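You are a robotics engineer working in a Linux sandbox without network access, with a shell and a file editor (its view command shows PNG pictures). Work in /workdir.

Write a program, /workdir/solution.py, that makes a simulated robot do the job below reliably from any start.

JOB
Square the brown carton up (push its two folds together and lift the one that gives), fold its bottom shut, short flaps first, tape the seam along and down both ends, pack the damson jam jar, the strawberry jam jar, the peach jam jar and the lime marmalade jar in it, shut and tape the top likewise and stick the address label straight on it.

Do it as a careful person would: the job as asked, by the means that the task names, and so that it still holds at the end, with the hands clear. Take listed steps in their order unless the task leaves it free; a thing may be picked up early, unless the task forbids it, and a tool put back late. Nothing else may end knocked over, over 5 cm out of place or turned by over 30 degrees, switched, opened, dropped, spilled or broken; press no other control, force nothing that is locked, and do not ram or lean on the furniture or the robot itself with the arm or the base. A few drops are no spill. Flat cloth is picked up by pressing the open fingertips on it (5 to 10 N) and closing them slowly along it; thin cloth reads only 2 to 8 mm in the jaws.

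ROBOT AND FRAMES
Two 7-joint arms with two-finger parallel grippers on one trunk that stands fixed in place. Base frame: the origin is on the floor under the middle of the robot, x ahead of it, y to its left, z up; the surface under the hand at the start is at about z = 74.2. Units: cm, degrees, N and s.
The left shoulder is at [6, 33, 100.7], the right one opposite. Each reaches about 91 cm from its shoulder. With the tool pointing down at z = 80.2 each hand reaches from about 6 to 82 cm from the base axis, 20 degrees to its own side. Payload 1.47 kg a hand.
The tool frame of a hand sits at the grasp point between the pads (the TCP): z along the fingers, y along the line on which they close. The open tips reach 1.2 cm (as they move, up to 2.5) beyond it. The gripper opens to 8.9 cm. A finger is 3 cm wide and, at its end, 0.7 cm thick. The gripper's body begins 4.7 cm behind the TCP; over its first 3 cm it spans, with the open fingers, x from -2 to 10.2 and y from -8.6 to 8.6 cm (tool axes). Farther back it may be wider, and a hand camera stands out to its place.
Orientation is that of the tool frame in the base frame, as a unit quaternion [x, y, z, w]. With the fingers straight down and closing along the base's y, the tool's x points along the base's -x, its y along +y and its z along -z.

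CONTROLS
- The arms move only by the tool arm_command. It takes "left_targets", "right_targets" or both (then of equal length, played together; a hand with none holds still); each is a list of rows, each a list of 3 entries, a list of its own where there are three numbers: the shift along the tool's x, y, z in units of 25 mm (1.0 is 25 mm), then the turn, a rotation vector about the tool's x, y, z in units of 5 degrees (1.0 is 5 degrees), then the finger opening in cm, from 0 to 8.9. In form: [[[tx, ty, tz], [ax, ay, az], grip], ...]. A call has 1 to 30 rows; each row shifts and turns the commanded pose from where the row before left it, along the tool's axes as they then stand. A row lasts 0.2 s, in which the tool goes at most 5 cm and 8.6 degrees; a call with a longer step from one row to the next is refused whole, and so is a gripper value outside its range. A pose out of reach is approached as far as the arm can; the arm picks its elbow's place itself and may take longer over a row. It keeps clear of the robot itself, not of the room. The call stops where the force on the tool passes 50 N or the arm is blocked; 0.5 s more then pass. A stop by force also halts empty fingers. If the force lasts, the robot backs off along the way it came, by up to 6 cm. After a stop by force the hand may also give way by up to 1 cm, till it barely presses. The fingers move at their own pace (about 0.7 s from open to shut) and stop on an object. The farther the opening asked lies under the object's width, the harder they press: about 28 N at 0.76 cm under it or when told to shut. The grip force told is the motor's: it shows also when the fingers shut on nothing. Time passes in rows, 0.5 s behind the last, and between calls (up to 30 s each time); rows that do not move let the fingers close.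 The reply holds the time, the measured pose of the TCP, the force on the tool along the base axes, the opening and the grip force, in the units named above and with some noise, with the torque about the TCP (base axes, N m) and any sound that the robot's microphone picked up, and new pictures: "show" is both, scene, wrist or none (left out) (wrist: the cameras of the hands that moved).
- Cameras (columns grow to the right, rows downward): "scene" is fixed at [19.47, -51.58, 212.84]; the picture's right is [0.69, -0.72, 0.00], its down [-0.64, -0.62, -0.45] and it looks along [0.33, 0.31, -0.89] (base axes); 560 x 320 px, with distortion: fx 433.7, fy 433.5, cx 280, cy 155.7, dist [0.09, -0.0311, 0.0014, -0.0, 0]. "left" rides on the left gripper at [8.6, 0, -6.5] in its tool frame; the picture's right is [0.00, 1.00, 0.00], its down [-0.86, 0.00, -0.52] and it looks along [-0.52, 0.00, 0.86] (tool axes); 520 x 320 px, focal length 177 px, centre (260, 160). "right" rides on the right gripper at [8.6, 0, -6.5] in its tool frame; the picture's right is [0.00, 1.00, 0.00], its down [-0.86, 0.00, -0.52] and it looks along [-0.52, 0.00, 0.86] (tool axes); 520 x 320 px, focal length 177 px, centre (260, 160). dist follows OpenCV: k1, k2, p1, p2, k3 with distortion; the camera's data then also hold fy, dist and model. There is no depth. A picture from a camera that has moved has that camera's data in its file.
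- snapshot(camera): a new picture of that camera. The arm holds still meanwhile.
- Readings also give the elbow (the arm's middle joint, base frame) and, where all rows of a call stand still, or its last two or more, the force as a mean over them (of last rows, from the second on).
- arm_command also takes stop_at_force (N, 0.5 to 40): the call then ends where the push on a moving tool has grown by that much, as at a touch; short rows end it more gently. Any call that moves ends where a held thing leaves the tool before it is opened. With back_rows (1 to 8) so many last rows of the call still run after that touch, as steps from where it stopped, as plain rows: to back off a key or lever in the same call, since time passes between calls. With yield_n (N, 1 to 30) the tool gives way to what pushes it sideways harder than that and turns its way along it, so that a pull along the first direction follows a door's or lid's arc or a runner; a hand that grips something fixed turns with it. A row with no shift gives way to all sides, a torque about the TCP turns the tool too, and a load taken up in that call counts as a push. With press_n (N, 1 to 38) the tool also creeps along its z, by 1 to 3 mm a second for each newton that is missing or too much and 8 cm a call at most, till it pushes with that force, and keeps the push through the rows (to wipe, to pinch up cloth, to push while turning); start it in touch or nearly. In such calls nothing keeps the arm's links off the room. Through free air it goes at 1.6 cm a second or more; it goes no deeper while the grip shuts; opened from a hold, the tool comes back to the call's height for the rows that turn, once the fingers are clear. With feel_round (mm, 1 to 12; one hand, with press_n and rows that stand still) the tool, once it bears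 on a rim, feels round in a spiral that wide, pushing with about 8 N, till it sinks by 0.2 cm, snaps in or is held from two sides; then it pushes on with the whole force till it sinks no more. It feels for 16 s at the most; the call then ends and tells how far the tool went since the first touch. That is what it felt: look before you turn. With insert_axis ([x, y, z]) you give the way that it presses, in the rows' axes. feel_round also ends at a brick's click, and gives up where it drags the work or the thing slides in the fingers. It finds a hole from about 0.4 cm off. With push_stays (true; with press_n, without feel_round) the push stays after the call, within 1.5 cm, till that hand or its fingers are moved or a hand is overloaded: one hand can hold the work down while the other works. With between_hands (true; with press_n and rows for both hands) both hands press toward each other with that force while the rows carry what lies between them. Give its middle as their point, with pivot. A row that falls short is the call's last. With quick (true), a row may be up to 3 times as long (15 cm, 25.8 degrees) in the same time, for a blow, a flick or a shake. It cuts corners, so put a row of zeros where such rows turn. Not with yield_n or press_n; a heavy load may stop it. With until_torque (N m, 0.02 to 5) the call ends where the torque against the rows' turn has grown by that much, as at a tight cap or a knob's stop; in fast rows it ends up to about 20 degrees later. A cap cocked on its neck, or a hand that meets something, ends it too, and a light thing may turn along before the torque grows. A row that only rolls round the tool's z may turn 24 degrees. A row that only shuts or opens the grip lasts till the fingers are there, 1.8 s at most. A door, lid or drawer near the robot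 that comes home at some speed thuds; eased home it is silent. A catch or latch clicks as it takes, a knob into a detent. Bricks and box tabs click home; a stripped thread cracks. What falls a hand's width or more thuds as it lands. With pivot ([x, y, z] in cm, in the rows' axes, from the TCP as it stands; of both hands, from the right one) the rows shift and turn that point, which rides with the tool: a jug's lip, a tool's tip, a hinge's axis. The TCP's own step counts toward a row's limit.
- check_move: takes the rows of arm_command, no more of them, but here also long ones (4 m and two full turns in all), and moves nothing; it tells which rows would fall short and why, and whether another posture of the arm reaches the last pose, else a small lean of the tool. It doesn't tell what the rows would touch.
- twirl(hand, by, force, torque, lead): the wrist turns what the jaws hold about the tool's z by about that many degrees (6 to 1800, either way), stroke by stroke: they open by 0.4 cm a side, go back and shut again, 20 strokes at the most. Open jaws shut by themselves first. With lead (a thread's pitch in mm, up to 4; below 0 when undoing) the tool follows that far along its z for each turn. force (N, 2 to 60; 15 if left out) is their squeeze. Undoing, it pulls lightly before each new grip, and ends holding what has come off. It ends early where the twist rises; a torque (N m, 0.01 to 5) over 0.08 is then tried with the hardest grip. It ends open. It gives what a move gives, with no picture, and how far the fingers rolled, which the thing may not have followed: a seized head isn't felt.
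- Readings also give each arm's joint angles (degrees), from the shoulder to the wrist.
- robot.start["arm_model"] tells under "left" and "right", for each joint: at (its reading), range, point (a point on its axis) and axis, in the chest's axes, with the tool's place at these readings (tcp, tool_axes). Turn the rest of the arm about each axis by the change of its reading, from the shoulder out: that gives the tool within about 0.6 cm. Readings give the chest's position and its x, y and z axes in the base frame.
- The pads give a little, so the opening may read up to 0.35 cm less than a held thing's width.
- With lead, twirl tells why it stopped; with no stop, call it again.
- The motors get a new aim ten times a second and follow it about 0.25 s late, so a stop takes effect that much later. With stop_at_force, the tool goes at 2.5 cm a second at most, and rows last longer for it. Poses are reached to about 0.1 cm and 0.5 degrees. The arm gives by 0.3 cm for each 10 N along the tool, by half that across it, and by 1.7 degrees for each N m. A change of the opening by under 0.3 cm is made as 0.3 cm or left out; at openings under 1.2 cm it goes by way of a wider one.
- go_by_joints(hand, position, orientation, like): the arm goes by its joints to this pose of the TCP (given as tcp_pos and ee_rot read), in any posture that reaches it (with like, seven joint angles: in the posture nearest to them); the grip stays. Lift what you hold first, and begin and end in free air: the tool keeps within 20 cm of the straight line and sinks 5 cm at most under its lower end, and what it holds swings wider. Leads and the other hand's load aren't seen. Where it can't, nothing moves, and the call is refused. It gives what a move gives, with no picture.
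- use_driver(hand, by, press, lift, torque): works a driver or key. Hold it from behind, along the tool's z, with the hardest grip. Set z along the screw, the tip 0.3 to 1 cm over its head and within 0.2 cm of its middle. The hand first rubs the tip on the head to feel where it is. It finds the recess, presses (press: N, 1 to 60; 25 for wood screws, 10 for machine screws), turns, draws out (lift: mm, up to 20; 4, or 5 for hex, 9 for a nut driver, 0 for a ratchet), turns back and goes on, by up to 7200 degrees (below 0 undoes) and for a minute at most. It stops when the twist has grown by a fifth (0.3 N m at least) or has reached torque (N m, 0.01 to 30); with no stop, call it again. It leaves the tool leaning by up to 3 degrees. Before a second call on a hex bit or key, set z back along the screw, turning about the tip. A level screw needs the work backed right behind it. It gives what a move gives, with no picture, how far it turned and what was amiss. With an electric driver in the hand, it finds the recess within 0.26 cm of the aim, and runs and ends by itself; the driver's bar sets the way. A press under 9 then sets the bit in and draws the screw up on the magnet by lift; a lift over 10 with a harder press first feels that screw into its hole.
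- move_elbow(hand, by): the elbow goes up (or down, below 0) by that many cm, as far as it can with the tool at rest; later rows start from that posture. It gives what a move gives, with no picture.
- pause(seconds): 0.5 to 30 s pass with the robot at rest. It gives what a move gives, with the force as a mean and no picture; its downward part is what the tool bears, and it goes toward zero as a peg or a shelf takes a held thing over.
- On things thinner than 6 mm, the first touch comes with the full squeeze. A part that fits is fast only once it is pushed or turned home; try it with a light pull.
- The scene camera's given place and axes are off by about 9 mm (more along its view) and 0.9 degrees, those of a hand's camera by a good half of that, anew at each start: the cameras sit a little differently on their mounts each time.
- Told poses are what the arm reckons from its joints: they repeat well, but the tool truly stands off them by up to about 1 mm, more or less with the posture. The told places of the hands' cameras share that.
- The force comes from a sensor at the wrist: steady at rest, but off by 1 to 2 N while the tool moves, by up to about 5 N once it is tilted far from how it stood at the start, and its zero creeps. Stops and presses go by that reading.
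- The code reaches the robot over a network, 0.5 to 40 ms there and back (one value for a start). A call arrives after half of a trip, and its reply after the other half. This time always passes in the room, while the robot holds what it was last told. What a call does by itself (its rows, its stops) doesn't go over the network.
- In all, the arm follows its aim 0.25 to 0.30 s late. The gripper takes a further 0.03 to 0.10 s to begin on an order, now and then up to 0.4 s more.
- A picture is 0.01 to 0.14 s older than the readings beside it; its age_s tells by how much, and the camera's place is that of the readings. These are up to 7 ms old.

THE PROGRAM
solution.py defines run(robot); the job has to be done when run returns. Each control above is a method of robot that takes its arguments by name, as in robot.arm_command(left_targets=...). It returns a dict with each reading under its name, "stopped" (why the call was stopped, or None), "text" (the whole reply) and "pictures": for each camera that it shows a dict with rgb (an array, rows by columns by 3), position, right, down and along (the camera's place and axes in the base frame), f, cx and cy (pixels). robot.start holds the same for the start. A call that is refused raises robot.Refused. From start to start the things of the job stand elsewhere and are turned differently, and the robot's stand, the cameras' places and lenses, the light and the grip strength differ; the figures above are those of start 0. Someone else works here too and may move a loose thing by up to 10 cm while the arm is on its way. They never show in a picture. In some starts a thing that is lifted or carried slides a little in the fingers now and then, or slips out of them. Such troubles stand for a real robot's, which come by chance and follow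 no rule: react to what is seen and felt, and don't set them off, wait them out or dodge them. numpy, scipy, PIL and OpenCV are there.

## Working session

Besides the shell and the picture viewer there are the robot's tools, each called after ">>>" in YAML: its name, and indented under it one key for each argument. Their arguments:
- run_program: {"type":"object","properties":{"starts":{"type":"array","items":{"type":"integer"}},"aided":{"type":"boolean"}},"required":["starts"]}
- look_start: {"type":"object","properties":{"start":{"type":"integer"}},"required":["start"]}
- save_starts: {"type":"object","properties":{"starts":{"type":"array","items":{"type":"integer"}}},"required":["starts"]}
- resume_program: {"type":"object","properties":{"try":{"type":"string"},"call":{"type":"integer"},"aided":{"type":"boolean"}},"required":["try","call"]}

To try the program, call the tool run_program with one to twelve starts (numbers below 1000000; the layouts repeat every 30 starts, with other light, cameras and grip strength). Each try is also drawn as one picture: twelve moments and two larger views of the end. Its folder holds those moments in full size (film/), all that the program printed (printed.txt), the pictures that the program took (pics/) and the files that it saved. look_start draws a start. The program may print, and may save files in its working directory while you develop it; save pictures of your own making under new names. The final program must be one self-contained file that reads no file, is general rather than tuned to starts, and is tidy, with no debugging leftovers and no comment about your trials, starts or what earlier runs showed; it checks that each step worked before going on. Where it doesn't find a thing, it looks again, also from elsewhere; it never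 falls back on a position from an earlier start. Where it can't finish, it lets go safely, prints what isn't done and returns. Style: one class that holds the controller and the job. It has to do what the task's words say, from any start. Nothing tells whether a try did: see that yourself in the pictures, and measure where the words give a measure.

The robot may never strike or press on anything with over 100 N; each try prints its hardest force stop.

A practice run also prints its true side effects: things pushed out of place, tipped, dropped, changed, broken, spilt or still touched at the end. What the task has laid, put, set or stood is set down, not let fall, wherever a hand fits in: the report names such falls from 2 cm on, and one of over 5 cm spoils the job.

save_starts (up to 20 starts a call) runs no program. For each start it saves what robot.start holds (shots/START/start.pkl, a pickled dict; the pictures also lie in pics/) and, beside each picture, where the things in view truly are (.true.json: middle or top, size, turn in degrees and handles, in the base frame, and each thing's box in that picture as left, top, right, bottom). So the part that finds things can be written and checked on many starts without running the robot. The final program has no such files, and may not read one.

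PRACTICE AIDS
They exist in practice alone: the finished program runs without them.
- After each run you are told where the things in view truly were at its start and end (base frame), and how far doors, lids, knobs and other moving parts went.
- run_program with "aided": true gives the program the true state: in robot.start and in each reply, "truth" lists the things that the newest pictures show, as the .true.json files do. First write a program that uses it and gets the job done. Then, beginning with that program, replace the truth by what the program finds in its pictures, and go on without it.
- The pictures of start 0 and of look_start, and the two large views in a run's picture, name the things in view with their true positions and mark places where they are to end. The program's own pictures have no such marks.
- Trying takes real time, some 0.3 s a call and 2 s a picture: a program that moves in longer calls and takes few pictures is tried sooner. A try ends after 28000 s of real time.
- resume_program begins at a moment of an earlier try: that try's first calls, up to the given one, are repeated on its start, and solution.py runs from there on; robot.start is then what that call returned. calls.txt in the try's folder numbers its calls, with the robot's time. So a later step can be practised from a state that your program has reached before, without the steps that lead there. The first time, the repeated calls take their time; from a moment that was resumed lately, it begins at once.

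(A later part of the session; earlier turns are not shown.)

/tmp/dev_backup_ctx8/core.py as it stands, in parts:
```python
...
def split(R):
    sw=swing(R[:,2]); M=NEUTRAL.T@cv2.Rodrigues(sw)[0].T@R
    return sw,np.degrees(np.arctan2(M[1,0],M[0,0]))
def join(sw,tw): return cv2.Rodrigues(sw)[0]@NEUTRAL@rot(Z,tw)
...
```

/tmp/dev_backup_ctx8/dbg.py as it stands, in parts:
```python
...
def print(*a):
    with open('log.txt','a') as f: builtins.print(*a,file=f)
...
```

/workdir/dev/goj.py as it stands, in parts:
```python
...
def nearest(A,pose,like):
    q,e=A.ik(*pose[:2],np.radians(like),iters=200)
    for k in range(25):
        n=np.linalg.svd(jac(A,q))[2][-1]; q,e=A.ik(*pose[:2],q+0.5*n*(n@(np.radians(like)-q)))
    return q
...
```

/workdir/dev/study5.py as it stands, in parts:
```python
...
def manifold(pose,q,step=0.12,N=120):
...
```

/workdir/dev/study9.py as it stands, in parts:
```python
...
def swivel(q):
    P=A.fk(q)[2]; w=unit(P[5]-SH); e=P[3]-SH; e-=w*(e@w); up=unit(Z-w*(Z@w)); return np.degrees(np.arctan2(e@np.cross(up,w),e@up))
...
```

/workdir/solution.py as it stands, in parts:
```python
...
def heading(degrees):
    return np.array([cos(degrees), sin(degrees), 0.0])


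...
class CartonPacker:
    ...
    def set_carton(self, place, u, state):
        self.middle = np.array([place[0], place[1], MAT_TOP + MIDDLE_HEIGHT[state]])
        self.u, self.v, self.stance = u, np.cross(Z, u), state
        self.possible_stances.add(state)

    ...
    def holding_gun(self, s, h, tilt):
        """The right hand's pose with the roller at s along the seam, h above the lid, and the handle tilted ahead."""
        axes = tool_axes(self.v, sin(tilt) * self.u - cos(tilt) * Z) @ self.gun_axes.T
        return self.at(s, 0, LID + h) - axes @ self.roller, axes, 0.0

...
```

```bash
cd /workdir; grep -l move_elbow runs/*/calls.txt | tr '\n' ' '; grep -n "^PASS\|^def sag\|^b=\|^SH\|^A=" -A2 dev/study[345].py | cut -c1-260 | head -24
```

```text
runs/050_start0/calls.txt runs/051_start0/calls.txt runs/052_start0/calls.txt runs/054_start0/calls.txt runs/055_start0/calls.txt runs/056_start0/calls.txt runs/057_start0/calls.txt runs/058_start0/calls.txt runs/059_start0/calls.txt runs/060_start0/calls.txt runs/063_start66/calls.txt runs/063_start72/calls.txt runs/063_start80/calls.txt runs/065_start61/calls.txt runs/065_start66/calls.txt runs/065_start72/calls.txt runs/065_start73/calls.txt runs/065_start75/calls.txt runs/065_start79/calls.txt runs/065_start80/calls.txt runs/066_start62/calls.txt runs/066_start63/calls.txt runs/066_start64/calls.txt runs/066_start65/calls.txt runs/066_start67/calls.txt runs/066_start68/calls.txt runs/066_start72/calls.txt runs/066_start88/calls.txt dev/study4.py:5:b=CartonPacker(Rb); A=Arm(st['arm_model']['right'],np.array(st['chest position']),np.array(st['chest axes']))
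dev/study4.py-6-b.gun_axes=turned(Y,-46.7); b.roller=b.gun_axes@[19.4,3.3,0.1]
dev/study4.py:7:PASS=[(14.6,4,3),(11.6,-6,3),(11.6,0,3),(9.3,1.2,18),(6,1.2,18),(2.5,1.2,18),(0,1.2,24),(-2,1.2,29.6),(-4,1.2,35),(-6,1.2,41),(-8.8,1.2,48),(-11.6,0,54),(-11.6,-3.4,54),(-11.6,-6.8,54),(-11.6,-6.8,38),(-14.6,-6.8,42),(-14.6,4,42)]
dev/study4.py-8-def psi(q):
dev/study4.py-9-    p,R,P,X_=A.fk(q); sh=SHOULDER['right']; w=unit(P[5]-sh); e=P[3]-sh; e=e-w*(e@w); up=unit(Z-w*w[2]); return np.degrees(np.arctan2(e@np.cross(w,up),e@up))
--
dev/study5.py:3:b=CartonPacker(Rb); A=ARM['right']; SH=SHOULDER['right']
dev/study5.py:4:PASS=[(14.6,4,3),(11.6,-6,3),(11.6,0,3),(9.3,1.2,18),(6,1.2,18),(2.5,1.2,18),(0,1.2,24),(-2,1.2,29.6),(-4,1.2,35),(-6,1.2,41),(-8.8,1.2,48),(-11.6,0,54),(-11.6,-3.4,54),(-11.6,-6.8,54),(-11.6,-6.8,38),(-14.6,-6.8,42),(-14.6,4,42),(-11.6,12,42)]
dev/study5.py:5:def sag(g): b.gun_axes=turned(Y,-g); b.roller=b.gun_axes@[19.4,3.3,0.1]
dev/study5.py-6-def segd(a,b_,c,d):
dev/study5.py-7-    s=np.linspace(0,1,15)[:,None]; P=a+(b_-a)*s; Q=c+(d-c)*s; return np.linalg.norm(P[:,None]-Q[None],axis=2).min()
```

```bash
cd /workdir && grep -n "move_elbow" runs/066_start64/solution.py; grep -c move_elbow runs/066_start*/calls.txt | tr '\n' ' '; cat > dev/study10.py <<'E'
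exec(open('/workdir/dev/study9.py').read().split("if __name__=='__main__':\n  for bear")[0])
if __name__=='__main__':
  sag(47)
  for stance in ('upright','on flaps'):
    b.set_carton(SH+57*heading(18),heading(18-54.5),stance)
    q0=nearest(b.holding_gun(*PASS[0]),[-5,15,15,90,35,45,100])
    for p in (PASS[1],PASS[5],PASS[8],PASS[11],PASS[13],PASS[14],PASS[17]):
        pose=b.holding_gun(*p); print(stance,p)
        for like in ([-15,-10,30,130,50,30,90],[-15,-10,30,130,130,-30,10]):
            q=nearest(pose,like); M=manifold(pose,q,step=0.2,N=9)
            print('   ',' '.join('%d:%d/%d'%(swivel(m),np.degrees(m[4]),np.degrees(m[5])) for m in sorted(M,key=swivel)[::2]))
E
python3 dev/study10.py; grep -n "def manifold" -A12 dev/study*.py | head -16 | cut -c1-200
```

```text
1190:            self.call('move_elbow', hand='right', by=20)
runs/066_start62/calls.txt:2 runs/066_start63/calls.txt:3 runs/066_start64/calls.txt:3 runs/066_start65/calls.txt:2 runs/066_start67/calls.txt:2 runs/066_start68/calls.txt:3 runs/066_start72/calls.txt:3 runs/066_start88/calls.txt:3 upright (11.6, -6, 3)
    -43:-17/28 -34:0/27 -26:14/28 -18:28/31 -11:38/34 -5:46/37 0:53/41 7:59/45 14:66/49 23:74/56
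    -126:82/-82 -110:97/-75 -94:113/-69 -79:128/-64 -65:144/-61 -51:160/-60
upright (2.5, 1.2, 18)
    -5:31/14 -3:37/16 0:41/17 1:45/18 3:48/20 5:52/21 9:58/24 17:66/30 29:76/39 45:86/52
    -88:88/-71 -72:99/-59 -57:112/-48 -45:127/-40 -36:142/-35 -28:157/-33 -21:172/-32
upright (-4, 1.2, 35)
    8:-18/-6 10:-1/-6 11:16/-6 12:33/-5 14:49/-4 18:65/-2 24:78/3 37:87/13 52:94/28 69:99/42
    -2:102/-23 0:106/-20 2:111/-18 4:119/-17 6:130/-15 8:143/-14 9:157/-14 10:172/-14
upright (-11.6, 0, 54)
    8:80/-46 15:82/-40 28:85/-28 43:86/-15 48:77/-11 49:61/-10 49:44/-10 50:27/-10 51:10/-10
    49:111/-9 49:103/-9 50:133/-10 51:96/-8 52:155/-10 53:93/-6
upright (-11.6, -6.8, 54)
    -41:57/-91 -28:62/-81 -17:64/-72 -10:66/-66 -4:67/-61 1:67/-57 6:68/-53 12:68/-47
    59:166/-3 60:152/-2 62:138/0 67:126/3 76:116/10
upright (-11.6, -6.8, 38)
    -47:63/-76 -31:66/-63 -15:67/-49 -4:66/-40 -1:65/-38 0:65/-37 0:65/-37 0:65/-37 0:65/-37 0:64/-36
    32:169/-3 34:155/-2 36:141/-1 41:128/2 50:118/9 63:112/21
upright (-11.6, 12, 42)
    19:-25/15 26:-9/14 33:7/14 40:23/15 48:40/19 59:55/26 72:68/36 87:78/49 103:87/63 119:94/77
    -2:115/-46 0:119/-44 3:122/-41 7:127/-39 12:135/-36 18:146/-33 24:160/-31
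on flaps (11.6, -6, 3)
    -44:-16/37 -33:0/36 -24:14/37 -16:26/39 -9:34/41 -4:41/44 1:47/47 6:53/50 13:59/54 21:66/59
    
on flaps (2.5, 1.2, 18)
    -8:16/23 -4:23/24 -1:29/26 2:34/27 5:40/29 10:45/32 16:53/36 26:63/42 40:73/53 56:84/66
    -89:94/-76 -73:107/-65 -58:121/-55 -46:136/-49 -35:151/-45 -26:165/-43
on flaps (-4, 1.2, 35)
    4:-18/6 8:-3/6 13:12/6 18:28/8 24:43/10 32:57/16 43:70/25 58:81/37 74:89/51 90:96/65
    -8:125/-32 -4:133/-30 -1:140/-28 0:147/-27 3:154/-26 6:163/-25
on flaps (-11.6, 0, 54)
    47:-2/0 50:14/0 53:32/1 57:49/3 64:66/9 77:79/20 92:87/34 108:94/49
    3:92/-50 10:96/-43 24:106/-31 34:121/-24 40:136/-20 44:152/-19 48:167/-18
on flaps (-11.6, -6.8, 54)
    7:80/-47 13:81/-42 24:83/-32 39:85/-19 47:77/-12 48:61/-11 49:44/-10 50:27/-10 51:10/-10
    50:118/-9 50:126/-9 51:103/-8 51:148/-10 52:163/-10 53:170/-10
on flaps (-11.6, -6.8, 38)
    24:-15/-6 26:2/-6 27:19/-6 29:37/-5 31:54/-4 35:70/0 45:83/8 61:91/22 77:96/37 94:101/52
    5:95/-29 9:98/-25 15:106/-20 20:119/-16 23:135/-14 25:150/-14 27:165/-13
on flaps (-11.6, 12, 42)
    14:-26/27 23:-12/24 32:3/24 41:18/25 51:34/29 63:49/36 77:62/46 92:73/58 109:82/71 125:91/85
    -4:124/-53 0:128/-51 2:132/-49 5:137/-47 9:143/-45 15:151/-43 22:164/-41
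dev/study5.py:8:def manifold(pose,q,step=0.12,N=120):
dev/study5.py-9-    q,e=A.ik(*pose[:2],q,iters=200)
dev/study5.py-10-    if e>0.01: return []
dev/study5.py-11-    out=[q]
dev/study5.py-12-    for sgn in (1,-1):
dev/study5.py-13-        qq=q.copy(); n0=None
dev/study5.py-14-        for k in range(N):
dev/study5.py-15-            n=np.linalg.svd(jac(A,qq))[2][-1]
dev/study5.py-16-            n=n*(sgn*np.sign(n[2]) if n0 is None else np.sign(n@n0)); n0=n
dev/study5.py-17-            qq,e=A.ik(*pose[:2],qq+step*n)
dev/study5.py-18-            if e>0.003 or (qq<=A.lo+0.02).any() or (qq>=A.hi-0.02).any(): break
dev/study5.py-19-            out.append(qq.copy())
dev/study5.py-20-    return out
```

```bash
cd /workdir; wc -l dev/p*.py; cat dev/p0_head.py dev/p1_motion.py
```

```text
  137 dev/p0_head.py
  167 dev/p0_shapes.py
  189 dev/p1_motion.py
  300 dev/p2_vision.py
  353 dev/p3_box.py
  169 dev/p4_tape.py
  121 dev/p5_jars.py
  107 dev/p6_label.py
  117 dev/p7_run.py
 1660 total
"""Square up a flat carton, tape its bottom, pack four jars, tape its top and stick the label on.

Units are cm, degrees and N in the robot's base frame. A pose is (TCP position, tool axes, finger opening).
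The carton's frame: u runs along its length from its left end to its right end, v across it away from the
robot; s, t and h are distances along u, v and upward from the middle of its walls.
"""
import functools
import itertools
import re

import cv2
import numpy as np
from scipy.ndimage import binary_fill_holes
from scipy.optimize import least_squares
from scipy.spatial.transform import Rotation

X, Y, Z = np.eye(3)
HANDS = ('left', 'right')
SIDE = {'left': 1, 'right': -1}

# The robot.
SHOULDER = {'left': np.array([6, 33, 100.7]), 'right': np.array([6, -33, 100.7])}
CAMERA_PLACE, CAMERA_TILT = np.array([8.6, 0, -6.5]), -31
WRIST_LENGTH = 24.7
ARM_GIVE, WRIST_GIVE = 0.05, 2.8e-4  # cm for each N, and radians for each N cm
DOWN = np.diag([1.0, -1.0, -1.0])  # fingers down, camera on the far side
REST = {'left': np.array([38.0, 36, 112]), 'right': np.array([46.0, -36, 114])}
ELBOW_UP = [0, -10, 0, 110, 0, 80, 0]
ELBOW_FOR_TAPING = [-32, 10, 3, 100, 0, 60, -30]
WRIST_ROLLED = [-15, 3, 20, 105, 38, 25, 88]
LEFT_POSTURE = {'pinching': [-5, 20, 42, 118, 0, -5, -20], 'pressing': [45, 35, 3, 92, 45, -5, -50],
                'anchoring': [40, 40, -15, 95, 95, 42, -32]}
ELBOW_WIDE = {'left': [-30, 70, 75, 120, 0, -40, -65], 'right': [-75, 65, 70, 130, 0, -5, -75]}

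# The carton. Heights are from the middle of its walls.
HALF_LENGTH, HALF_WIDTH, FLAP, CARD = 10.0, 7.0, 7.0, 0.38
SHORT_HINGE, LONG_HINGE, LID = 4.2, 4.58, 4.96
FLAT_HALF_LENGTH = 17.2
ROLL = -70  # how far from upright the hands are rolled when they begin a quarter turn of the carton
MAT_TOP = 74.2
MIDDLE_HEIGHT = {'flat': 0.55, 'lying': 7.38, 'on flaps': 11.58, 'upright': 4.96}

# The tape gun, from the middle of its outline: along it toward the roller, and across it toward the roll.
GUN_GRIP, GUN_ROLLER, GUN_ROLL = np.array([-5.2, -1.74, 0.25]), np.array([14.1, -5.0, 0]), np.array([4.1, 0.95, 0])
GUN_HEIGHT, GUN_LEAN, GUN_SAG, ROLLER_RADIUS, EDGE_RADIUS = 76.9, 42, 46.5, 1.2, 1.55
ROLLER_AT_WALL = HALF_LENGTH + CARD + ROLLER_RADIUS

JARS = ('damson jam jar', 'strawberry jam jar', 'peach jam jar', 'lime marmalade jar')
JAR_RADIUS, LID_RADIUS, JAR_HEIGHT, JAR_GRIP_HEIGHT, TABLE_TOP = 2.5, 2.0, 6.2, 4.7, 74.0
JAR_SLOTS = ((-3.9, 2.9, 22), (3.9, 2.9, 22), (-3.9, -2.9, 0), (3.9, -2.9, 0))  # s, t, and the hand's tilt

# The label: how far its stripe is from its near end, how deep it is gripped, and by what angle it droops from the fingers.
LABEL_HALF_SIZE, LABEL_HEIGHT, LABEL_STRIPE, LABEL_GRIP, LABEL_DROOP = np.array([5.7, 4.6, 0]), 81.5, 4.5, 1.5, 6
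MAT_HALF_SIZE = np.array([16, 22, 0])

GOOD_FIT = 0.88

# Ranges of hue, each with a least saturation, chroma and brightness.
COLOURS = {'card': [(12, 52, 0, 0.115, 0), (28, 70, 0, 0.08, 0.93)], 'mat': [(122, 190, 0.2, 0, 0.12)],
           'red': [(-15, 15, 0.45, 0.1, 0), (-20, 8, 0.2, 0, 0.9)],
           'damson jam jar': [(255, 335, 0.33, 0, 0.12), (255, 335, 0.2, 0, 0.65)],
           'strawberry jam jar': [(-15, 10, 0.36, 0, 0.12), (-15, 8, 0.2, 0, 0.75)],
           'peach jam jar': [(11, 27, 0.25, 0, 0.4), (27, 32.5, 0.5, 0, 0.38), (32.5, 42, 0.5, 0, 0.93)],
           'lime marmalade jar': [(58, 120, 0.33, 0, 0.28), (70, 130, 0.14, 0, 0.6), (75, 118, 0.45, 0, 0.12)]}


def sin(degrees):
    return np.sin(np.radians(degrees))


def cos(degrees):
    return np.cos(np.radians(degrees))


def unit(vector):
    return np.asarray(vector, float) / np.linalg.norm(vector)


def heading(degrees):
    return np.array([cos(degrees), sin(degrees), 0.0])


def bearing(vector):
    return np.degrees(np.arctan2(vector[1], vector[0]))


def turned(axis, degrees):
    return cv2.Rodrigues(unit(axis) * np.radians(degrees))[0]


def turn_vector(matrix):
    return np.degrees(cv2.Rodrigues(matrix)[0].ravel())


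def tool_axes(fingers, camera):
    """Tool axes with the fingers along one direction and the camera's side toward another."""
    z = unit(fingers)
    x = unit(camera - z * (camera @ z))
    return np.column_stack([x, np.cross(z, x), z])


def leaning(toward, tilt, camera):
    """Tool axes with the fingers down and the wrist leaning toward a level direction."""
    return tool_axes(-sin(tilt) * unit(toward) - cos(tilt) * Z, camera)


def finger_reach(opening):
    """How far the fingertips stand beyond the TCP."""
    return 1.2 + 1.3 * np.sqrt(max(0.0, 1 - (opening / 8.9) ** 2.2))


def by_tips(tips, axes, opening=0.0):
    return tips - finger_reach(opening) * axes[:, 2], axes, opening


def moved(pose, shift):
    return (pose[0] + shift, *pose[1:])


def swing_and_twist(hand, axes):
    """Tool axes as a swing of the fingers from straight down and a twist about them, within the wrist's range."""
    across = np.cross(-Z, axes[:, 2])
    size = np.linalg.norm(across)
    swing = across / size * np.arctan2(size, -axes[2, 2]) if size > 1e-9 else np.zeros(3)
    rest = DOWN @ cv2.Rodrigues(swing)[0].T @ axes
    twist = bearing(rest[:, 0])
    return swing, twist + 360 * SIDE[hand] * (twist * SIDE[hand] < -172)


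def reach_left_over(hand, pose):
    """How much farther the arm could stretch at this pose."""
    arm = pose[0] - WRIST_LENGTH * pose[1][:, 2] - SHOULDER[hand]
    along = unit(arm) @ pose[1][:, 2]
    return np.sqrt(64.9 ** 2 - (7.6 * along) ** 2) + 7.6 * np.sqrt(1 - along ** 2) - np.linalg.norm(arm)




class Trouble(Exception):
    """A step did not work."""


class Refusal(Trouble):
    """The robot refused a call."""


class Slipped(Trouble):
    """What a hand carried has left it."""


class CartonPacker:
    def __init__(self, robot):
        self.robot = robot
        self.reading = dict(robot.start)
        self.aim = {hand: (*self.pose(hand), 0.0 if self.reading[hand + '_finger_force'] > 10
                           else min(8.9, self.opening(hand))) for hand in HANDS}
        self.camera_error = self.white = None
        self.held = self.taken_at = self.mat = self.label = self.gun = self.gun_home = self.roller = self.gun_axes = None
        self.middle, self.u, self.v, self.skew, self.leans = np.zeros(3), -Y, X, 0, np.zeros((2, 3))
        self.stance, self.possible_stances = 'flat', set()
        self.label_in_hand = self.label_laid = False
        self.jars, self.lifted, self.packed, self.failed_grasps, self.sounds = {}, set(), {}, [], ''

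    # ---------------------------------------------------------------- readings and motion

    def call(self, control, **arguments):
        try:
            reply = getattr(self.robot, control)(**arguments)
        except self.robot.Refused as refusal:
            raise Refusal(f'the robot refused a move ({refusal})') from None
        self.reading.update(reply)
        self.sounds += reply.get('heard') or ''
        return reply

    def pose(self, hand):
        return (np.array(self.reading[hand + '_tcp_pos'], float),
                Rotation.from_quat(self.reading[hand + '_ee_rot']).as_matrix())

    def opening(self, hand):
        return self.reading[hand + '_gripper_width']

    def force(self, hand):
        return np.array(self.reading[hand + '_contact_force'], float)

    def tips(self, hand):
        position, axes = self.pose(hand)
        return position + finger_reach(min(8.9, self.opening(hand))) * axes[:, 2]

    def path(self, ways, step, turn, rows, on):
        """The poses, row by row, that take each hand through its waypoints."""
        paths = {hand: [self.aim[hand] if on else (*self.pose(hand), self.aim[hand][2])] for hand in ways}
        for index in range(max(map(len, ways.values()))):
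            legs, count = {}, rows
            for hand, way in ways.items():
                start, given = paths[hand][-1], (*way[min(index, len(way) - 1)], None, None)
                end = [old if new is None else new for old, new in zip(start, given)]
                (swing0, twist0), (swing1, twist1) = (swing_and_twist(hand, pose[1]) for pose in (start, end))
                degrees = np.degrees(np.linalg.norm(swing1 - swing0)) + abs(twist1 - twist0)
                if degrees < 40:
                    degrees = 1.05 * np.linalg.norm(turn_vector(start[1].T @ end[1]))
                count = max(count, int(np.ceil(max(np.linalg.norm(end[0] - start[0]) / step, degrees / turn))))
                legs[hand] = np.r_[start[0], swing0, twist0], np.r_[end[0], swing1, twist1], end[2]
            for hand, (first, last, opening) in legs.items():
                for row in np.linspace(first, last, count + 1)[1:]:
                    paths[hand].append((row[:3], cv2.Rodrigues(row[3:6])[0] @ DOWN @ turned(Z, row[6]), opening))
        return paths

    @staticmethod
    def rows_of(path):
        return [[(axes.T @ (end - start) / 2.5).tolist(), (turn_vector(axes.T @ end_axes) / 5).tolist(), float(opening)]
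                for (start, axes, _), (end, end_axes, opening) in zip(path, path[1:])]

    def move(self, left=None, right=None, step=4.5, turn=8.4, rows=1, hold=0, on=False, must=True, **options):
        """Take the hands through poses; a part left out or None stays. Tells whether they got there untouched.

        The way starts from the measured pose, or with `on` from the last aim, which keeps a push as it is.
        Without `must`, it is no trouble if a hand stops short.
        """
        ways = {hand: way if isinstance(way, list) else [way]
                for hand, way in zip(HANDS, (left, right)) if way is not None}
        paths = {hand: path + path[-1:] * hold for hand, path in self.path(ways, step, turn, rows, on).items()}
        while min(map(len, paths.values())) > 1:
            parts = {hand: path[:31] for hand, path in paths.items()}
            reply = self.call('arm_command', **{hand + '_targets': self.rows_of(part) for hand, part in parts.items()},
                              **options)
            stop, short = reply['stopped'] or '', 'out of reach' in reply['text']
            self.aim.update({hand: part[-1] for hand, part in parts.items()})
            for hand in HANDS if stop else parts if short or 'press_n' in options else ():
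                self.aim[hand] = (*self.pose(hand), self.aim[hand][2])
            self.check_hold()
            if 'left the tool' in stop:
                row = int(re.search(r'row (\d+)', stop).group(1))
                paths = self.path({hand: path[row:] for hand, path in paths.items()}, step, turn, 1, False)
            elif stop or short:
                self.need(not (must and short), 'a hand could not reach its place')
                self.need(not must or 'stop_at_force' in options, 'a hand met something in its way')
                return False
            else:
                paths = {hand: path[30:] for hand, path in paths.items()}
        return True

    def shift(self, hand, by, **options):
        start = self.aim[hand] if options.get('on') else self.pose(hand)
        return self.move(**{hand: (start[0] + by,)}, **options)

    def grip(self, hand, opening):
        self.move(**{hand: (None, None, opening)}, on=True)
        return self.opening(hand)

    def bear(self, hand, push, free, travel=2.0):
        """Feel ahead till the hand pushes with a force and nothing sideways, by the reading `free` of no touch."""
        start, size = self.aim[hand][0], np.linalg.norm(push)
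        for _ in range(14):
            felt, fingers = free - self.force(hand), self.aim[hand][1][:, 2]
            missing = push - felt
            if np.linalg.norm(missing) < max(1.0, 0.15 * size):
                return True
            if np.linalg.norm(self.pose(hand)[0] - start) > travel:
                break
            step = 0.06 * missing - 0.035 * fingers * (fingers @ missing)
            if felt @ push < size:
                step = 0.4 * push / size
            self.shift(hand, step / max(1, np.linalg.norm(step) / 0.7), step=0.5, hold=1, on=True, must=False)
        return felt @ push > 0.6 * size ** 2

    @staticmethod
    def raised(hand, pose, height):
        """A pose brought to a height, and drawn toward the shoulder as far as the arm's length asks."""
        pose = (np.r_[pose[0][:2], height], *pose[1:])
        while reach_left_over(hand, pose) < 2.5:
            pose = moved(pose, unit((SHOULDER[hand] - pose[0]) * [1, 1, 0]))
        return pose

    def rise(self, hand, height):
        if self.pose(hand)[0][2] < height - 1:
            self.move(**{hand: self.raised(hand, self.pose(hand), height)}, must=False)

    def tool_at(self, hand, angles):
        """Where the tool would be with the arm's joints at these angles."""
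        model = self.robot.start['arm_model'][hand]
        position, axes = np.array(model['tcp']), np.transpose(model['tool_axes'])
        for at, point, axis, angle in list(zip(model['at'], model['point'], model['axis'], angles))[::-1]:
            turn = turned(axis, angle - at)
            position, axes = point + turn @ (position - point), turn @ axes
        return position + self.reading['chest position'], axes

    def bend_toward(self, hand, like):
        """Lead the tool along the way that it would go if all joints turned evenly to some angles, but not low."""
        for parts in range(5, 0, -1):
            now = np.array(self.reading[hand + '_joint angles'])
            way = [self.tool_at(hand, angles) for angles in np.linspace(now, now + (like - now) / parts, 4)[1:]]
            self.move(**{hand: [(np.r_[position[:2], max(position[2], 105)], axes) for position, axes in way]}, must=False)

    def go(self, hand, pose, like):
        """Take a hand through free air to a pose, in the arm's posture that is nearest to some joint angles."""
        self.rise(hand, 107)
        try:
            reply = self.call('go_by_joints', hand=hand, position=pose[0].tolist(), like=list(like),
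                              orientation=Rotation.from_matrix(pose[1]).as_quat().tolist())
        except Refusal:
            self.bend_toward(hand, like)
            self.move(**{hand: pose[:2]})
        else:
            self.aim[hand] = (*self.pose(hand), self.aim[hand][2])
            self.check_hold()
            self.need(not reply['stopped'], 'a hand met something in its way')

    def carries(self, hand):
        return self.held[1] if self.held and self.held[0] == hand else None

    def check_hold(self):
        """Notice when the fingers have shut on nothing, although they should carry a thing."""
        if self.held and self.opening(self.held[0]) < 1:
            name, self.held = self.held[1], None
            raise Slipped(f'the {name} slipped out of the fingers')

    def rest(self, hand):
        self.go(hand, (REST[hand], DOWN), ELBOW_UP)

    def need(self, condition, trouble):
        if not condition:
            raise Trouble(trouble)

    def mark(self, tag, *values):
        pass
```

```bash
cd /workdir; cat dev/p4_tape.py
```

```text
    # ---------------------------------------------------------------- taping

    def holding_gun(self, s, h, tilt):
        """The right hand's pose with the roller at s along the seam, h above the lid, and the handle tilted ahead."""
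        axes = tool_axes(self.v, sin(tilt) * self.u - cos(tilt) * Z) @ self.gun_axes.T
        return self.at(s, 0, LID + h) - axes @ self.roller, axes, 0.0

    def on_gun(self, lift, opening):
        middle, yaw = self.gun
        return middle + turned(Z, yaw) @ GUN_GRIP + lift * Z, turned(Z, yaw) @ DOWN @ turned(Y, GUN_LEAN), opening

    def over_gun(self):
        """The gun hanging nose down above its place."""
        return self.on_gun(22, 0)[0] - 2 * X, leaning(-X, 10, X), 0.0

    def take_gun(self):
        self.go('right', self.over_gun(), ELBOW_FOR_TAPING)
        for _ in range(4):
            self.move(right=self.on_gun(8, 6.5))
            before, self.gun = self.gun, self.fit_gun(self.view('right')) or self.gun
            if np.linalg.norm(self.gun[0] - before[0]) < 1.5:
                break
        self.move(right=self.on_gun(4.5, 6.5))
        self.need(self.move(right=self.on_gun(0, 6.5), stop_at_force=12), 'the fingers came down on the tape gun')
        self.mark('at gun')
        self.need(1.7 < self.grip('right', 0) < 2.8, 'the fingers missed the handle of the tape gun')
        self.held, self.gun_home = ('right', 'tape gun'), self.gun_home or self.gun
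        self.move(right=[self.on_gun(5, 0), self.over_gun()])
        self.mark('gun level')

    def gun_aside(self):
        return self.holding_gun(ROLLER_AT_WALL + 8, 12, 35)

    def bring_gun(self):
        """Get the gun, well held, to the carton's right end."""
        if self.held:
            self.put_gun_down()
        self.find_carton(beside_left=True)
        self.rest('right')
        self.find_gun()
        self.take_gun()
        self.need(self.find_gun_in_hand(), 'the tape gun hangs askew in the fingers')
        self.move(right=[self.gun_aside(), self.holding_gun(ROLLER_AT_WALL + 3, 4, 3)], turn=6)
        self.need(self.find_gun_in_hand(), 'the tape gun hangs askew in the fingers')

    def put_gun_down(self):
        self.gun = self.gun_home
        self.move(right=self.over_gun(), turn=6)
        self.move(right=[self.on_gun(7, 0), self.on_gun(2.5, 0)])
        self.held = None
        self.move(right=self.on_gun(0, 0), step=0.7, hold=2)
        self.mark('gun down')
        self.grip('right', 6.5)
        self.move(right=[self.on_gun(7, 6.5), self.over_gun()[:2]])
        self.rest('right')

    def put_gun_back(self):
        """Lay the gun where it was taken from, and see that it lies there."""
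        while self.gun_home:
            if self.held:
                self.put_gun_down()
            self.find_gun()
            if np.linalg.norm(self.gun[0] - self.gun_home[0]) < 2 and cos(self.gun[1] - self.gun_home[1]) > cos(12):
                self.gun_home = None
            else:
                self.take_gun()

    def roller_place(self):
        position, axes = self.pose('right')
        place = position + axes @ self.roller - self.at(0, 0, LID)
        return np.array([place @ self.u, place[2]])

    def roll_to(self, place, tilt, side, force, free):
        """Roll the gun to a place (s, h), pressed on card that faces at the angle `side` from u.

        Gives the card's push on the roller, along u and upward.
        """
        face = cos(side) * self.u + sin(side) * Z
        pose = self.holding_gun(*place, tilt)
        across = np.cross(self.v, pose[1] @ self.roller)
        give = ARM_GIVE * face + WRIST_GIVE * across * (across @ face)
        self.move(right=moved(pose, -force * give), step=0.5, turn=3, hold=1, on=True, must=False)
        push = self.force('right') - free
        self.mark('roll %.1f %.1f %d %d' % (*place, tilt, side) + ' f=%.1f,%.1f' % (push @ self.u, push[2]))
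        return np.array([push @ self.u, push[2]])

    def roll_along(self, side, stations, force, free):
        """Roll over a flat face of the carton through stations (s or h, tilt). Tells whether the roller bears on it."""
        face = np.array([cos(side), sin(side)])
        for station, tilt in stations:
            for _ in range(4):
                place = np.where(abs(face) > 0.5, self.roller_place(), station)
                push = self.roll_to(place, tilt, side, force, free) @ face
                bears = push > 0.45 * force or (push > 0.2 * force and (place - self.roller_place()) @ face < 0.1)
                if bears:
                    break
        return bears

    def roll_round(self, corner, first, tilts, free):
        """Roll round the edge where the roller's ways along two faces meet, from the face at the angle `first`.

        The push is light and the way widens when it grows, or the roller would lodge in the step under the lid.
        """
        centre, radius = corner - EDGE_RADIUS * np.sign(corner), EDGE_RADIUS
        for side, tilt in zip(np.linspace(first, first + 90, 6), np.linspace(*tilts, 6)):
            for _ in range(5):
                push = np.linalg.norm(self.roll_to(centre + radius * heading(side)[:2], tilt, side, 3, free))
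                if push < 6:
                    break
                radius += 0.2

    def anchor(self):
        """Move the left fingertips beside the gun's way, as near the carton's middle as they reach, and press the lid there."""
        u, v = self.u, self.v
        axes = tool_axes(0.73 * u - 0.46 * v - 0.5 * Z, v + 0.55 * Z)
        poses = [by_tips(self.at(s, 5.8, LID + 0.9), axes) for s in range(0, -7, -1)]
        pose = next((pose for pose in poses if reach_left_over('left', pose) > 7), poses[-1])
        way = [moved(pose, 3 * Z - 5 * u), moved(pose, 1.2 * Z)]
        if not self.move(left=[(self.pose('left')[0] + 2.5 * Z - 1.5 * u,)] + way, step=3, hold=2, on=True, must=False):
            self.shift('left', 12 * Z - 14 * u + 10 * v, must=False)
            self.go('left', moved(pose, 20 * Z - 16 * u + 10 * v), LEFT_POSTURE['anchoring'])
            self.move(left=way, step=3, hold=2, must=False)
        self.bear('left', -22 * Z, self.force('left'), travel=3)

    def tape_seam(self):
        """Roll the tape up the right end, along the seam and down the left end, and cut it there.

        Once the tape sticks, the gun is tied to the carton, so the pass goes on to the cut whatever happens.
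        """
        u, v, gun, wall = self.u, self.v, self.holding_gun, ROLLER_AT_WALL
        self.move(right=[gun(wall + 2, -6, 3), gun(wall + 1.3, -6, 3)], step=2, hold=2)
        free = self.force('right')
        self.need(self.roll_along(0, [(-6, 3)] * 2, 6, free), 'the roller does not bear on the carton')
        self.roll_along(0, [(h, 3) for h in (-4.5, -3, -1.5)], 6, free)
        middle = self.roller_place()[0] - wall
        self.roll_round(np.array([middle + wall, ROLLER_RADIUS + 0.2]), 0, (3, 18), free)
        self.roll_along(90, [(s, 18) for s in (9.3, 8, 6.3, 4.4, 2.5)], 9, free)
        self.mark('half way')
        self.anchor()
        self.mark('anchored')
        self.roll_along(90, [(middle + s, 24 - 2.8 * s) for s in (0, -2, -4, -6, -7.5, -8.8)], 8, free)
        self.roll_round(np.array([middle - wall, self.roller_place()[1]]), 90, (48, 54), free)
        self.roll_along(180, [(h, 54) for h in (-0.9, -2.4, -3.9, -5.4)], 6, free)
        self.mark('down near wall')
        self.sounds = ''
        for tilt in (54, 48, 44, 41, 38, 35):
            if 'snap' not in self.sounds:
                self.roll_along(180, [(-6.8, tilt)], 5, free)
        self.mark('tilted')
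        self.move(right=gun(middle - wall - 3, -6.8, 42), step=1, hold=2, on=True, must=False)
        self.mark('off wall')
        self.move(right=[gun(-wall - 3, 4, 42), gun(-wall, 12, 42)], step=2, must=False)
        self.mark('cut')
        self.move(left=[(self.pose('left')[0] + by,) for by in (4.5 * Z - 2 * u, 10 * Z - 9 * u + 8 * v)], on=True, must=False)
        self.shift('right', 4 * Z + 3 * X - 22 * Y, must=False)
        self.rest('left')
        self.go('right', self.gun_aside(), WRIST_ROLLED)

    def is_taped(self):
        """Look whether tape lies along the whole seam and down both ends."""
        if not self.shows_tape(self.find_carton(), [(s, LID) for s in range(-9, 10, 3)]):
            return False
        for hand, offset, down in (('right', 12 * self.u + 14 * Z - 6 * self.v, -self.v), ('left', 10 * Z - 16 * self.u, -self.u)):
            view = self.look(hand, self.at(-SIDE[hand] * HALF_LENGTH, 0, 3), offset, down)
            self.rest(hand)
            if not self.shows_tape(view, [(-SIDE[hand] * (HALF_LENGTH + CARD), LID - depth) for depth in (1, 2, 3)]):
                return False
        return True
```

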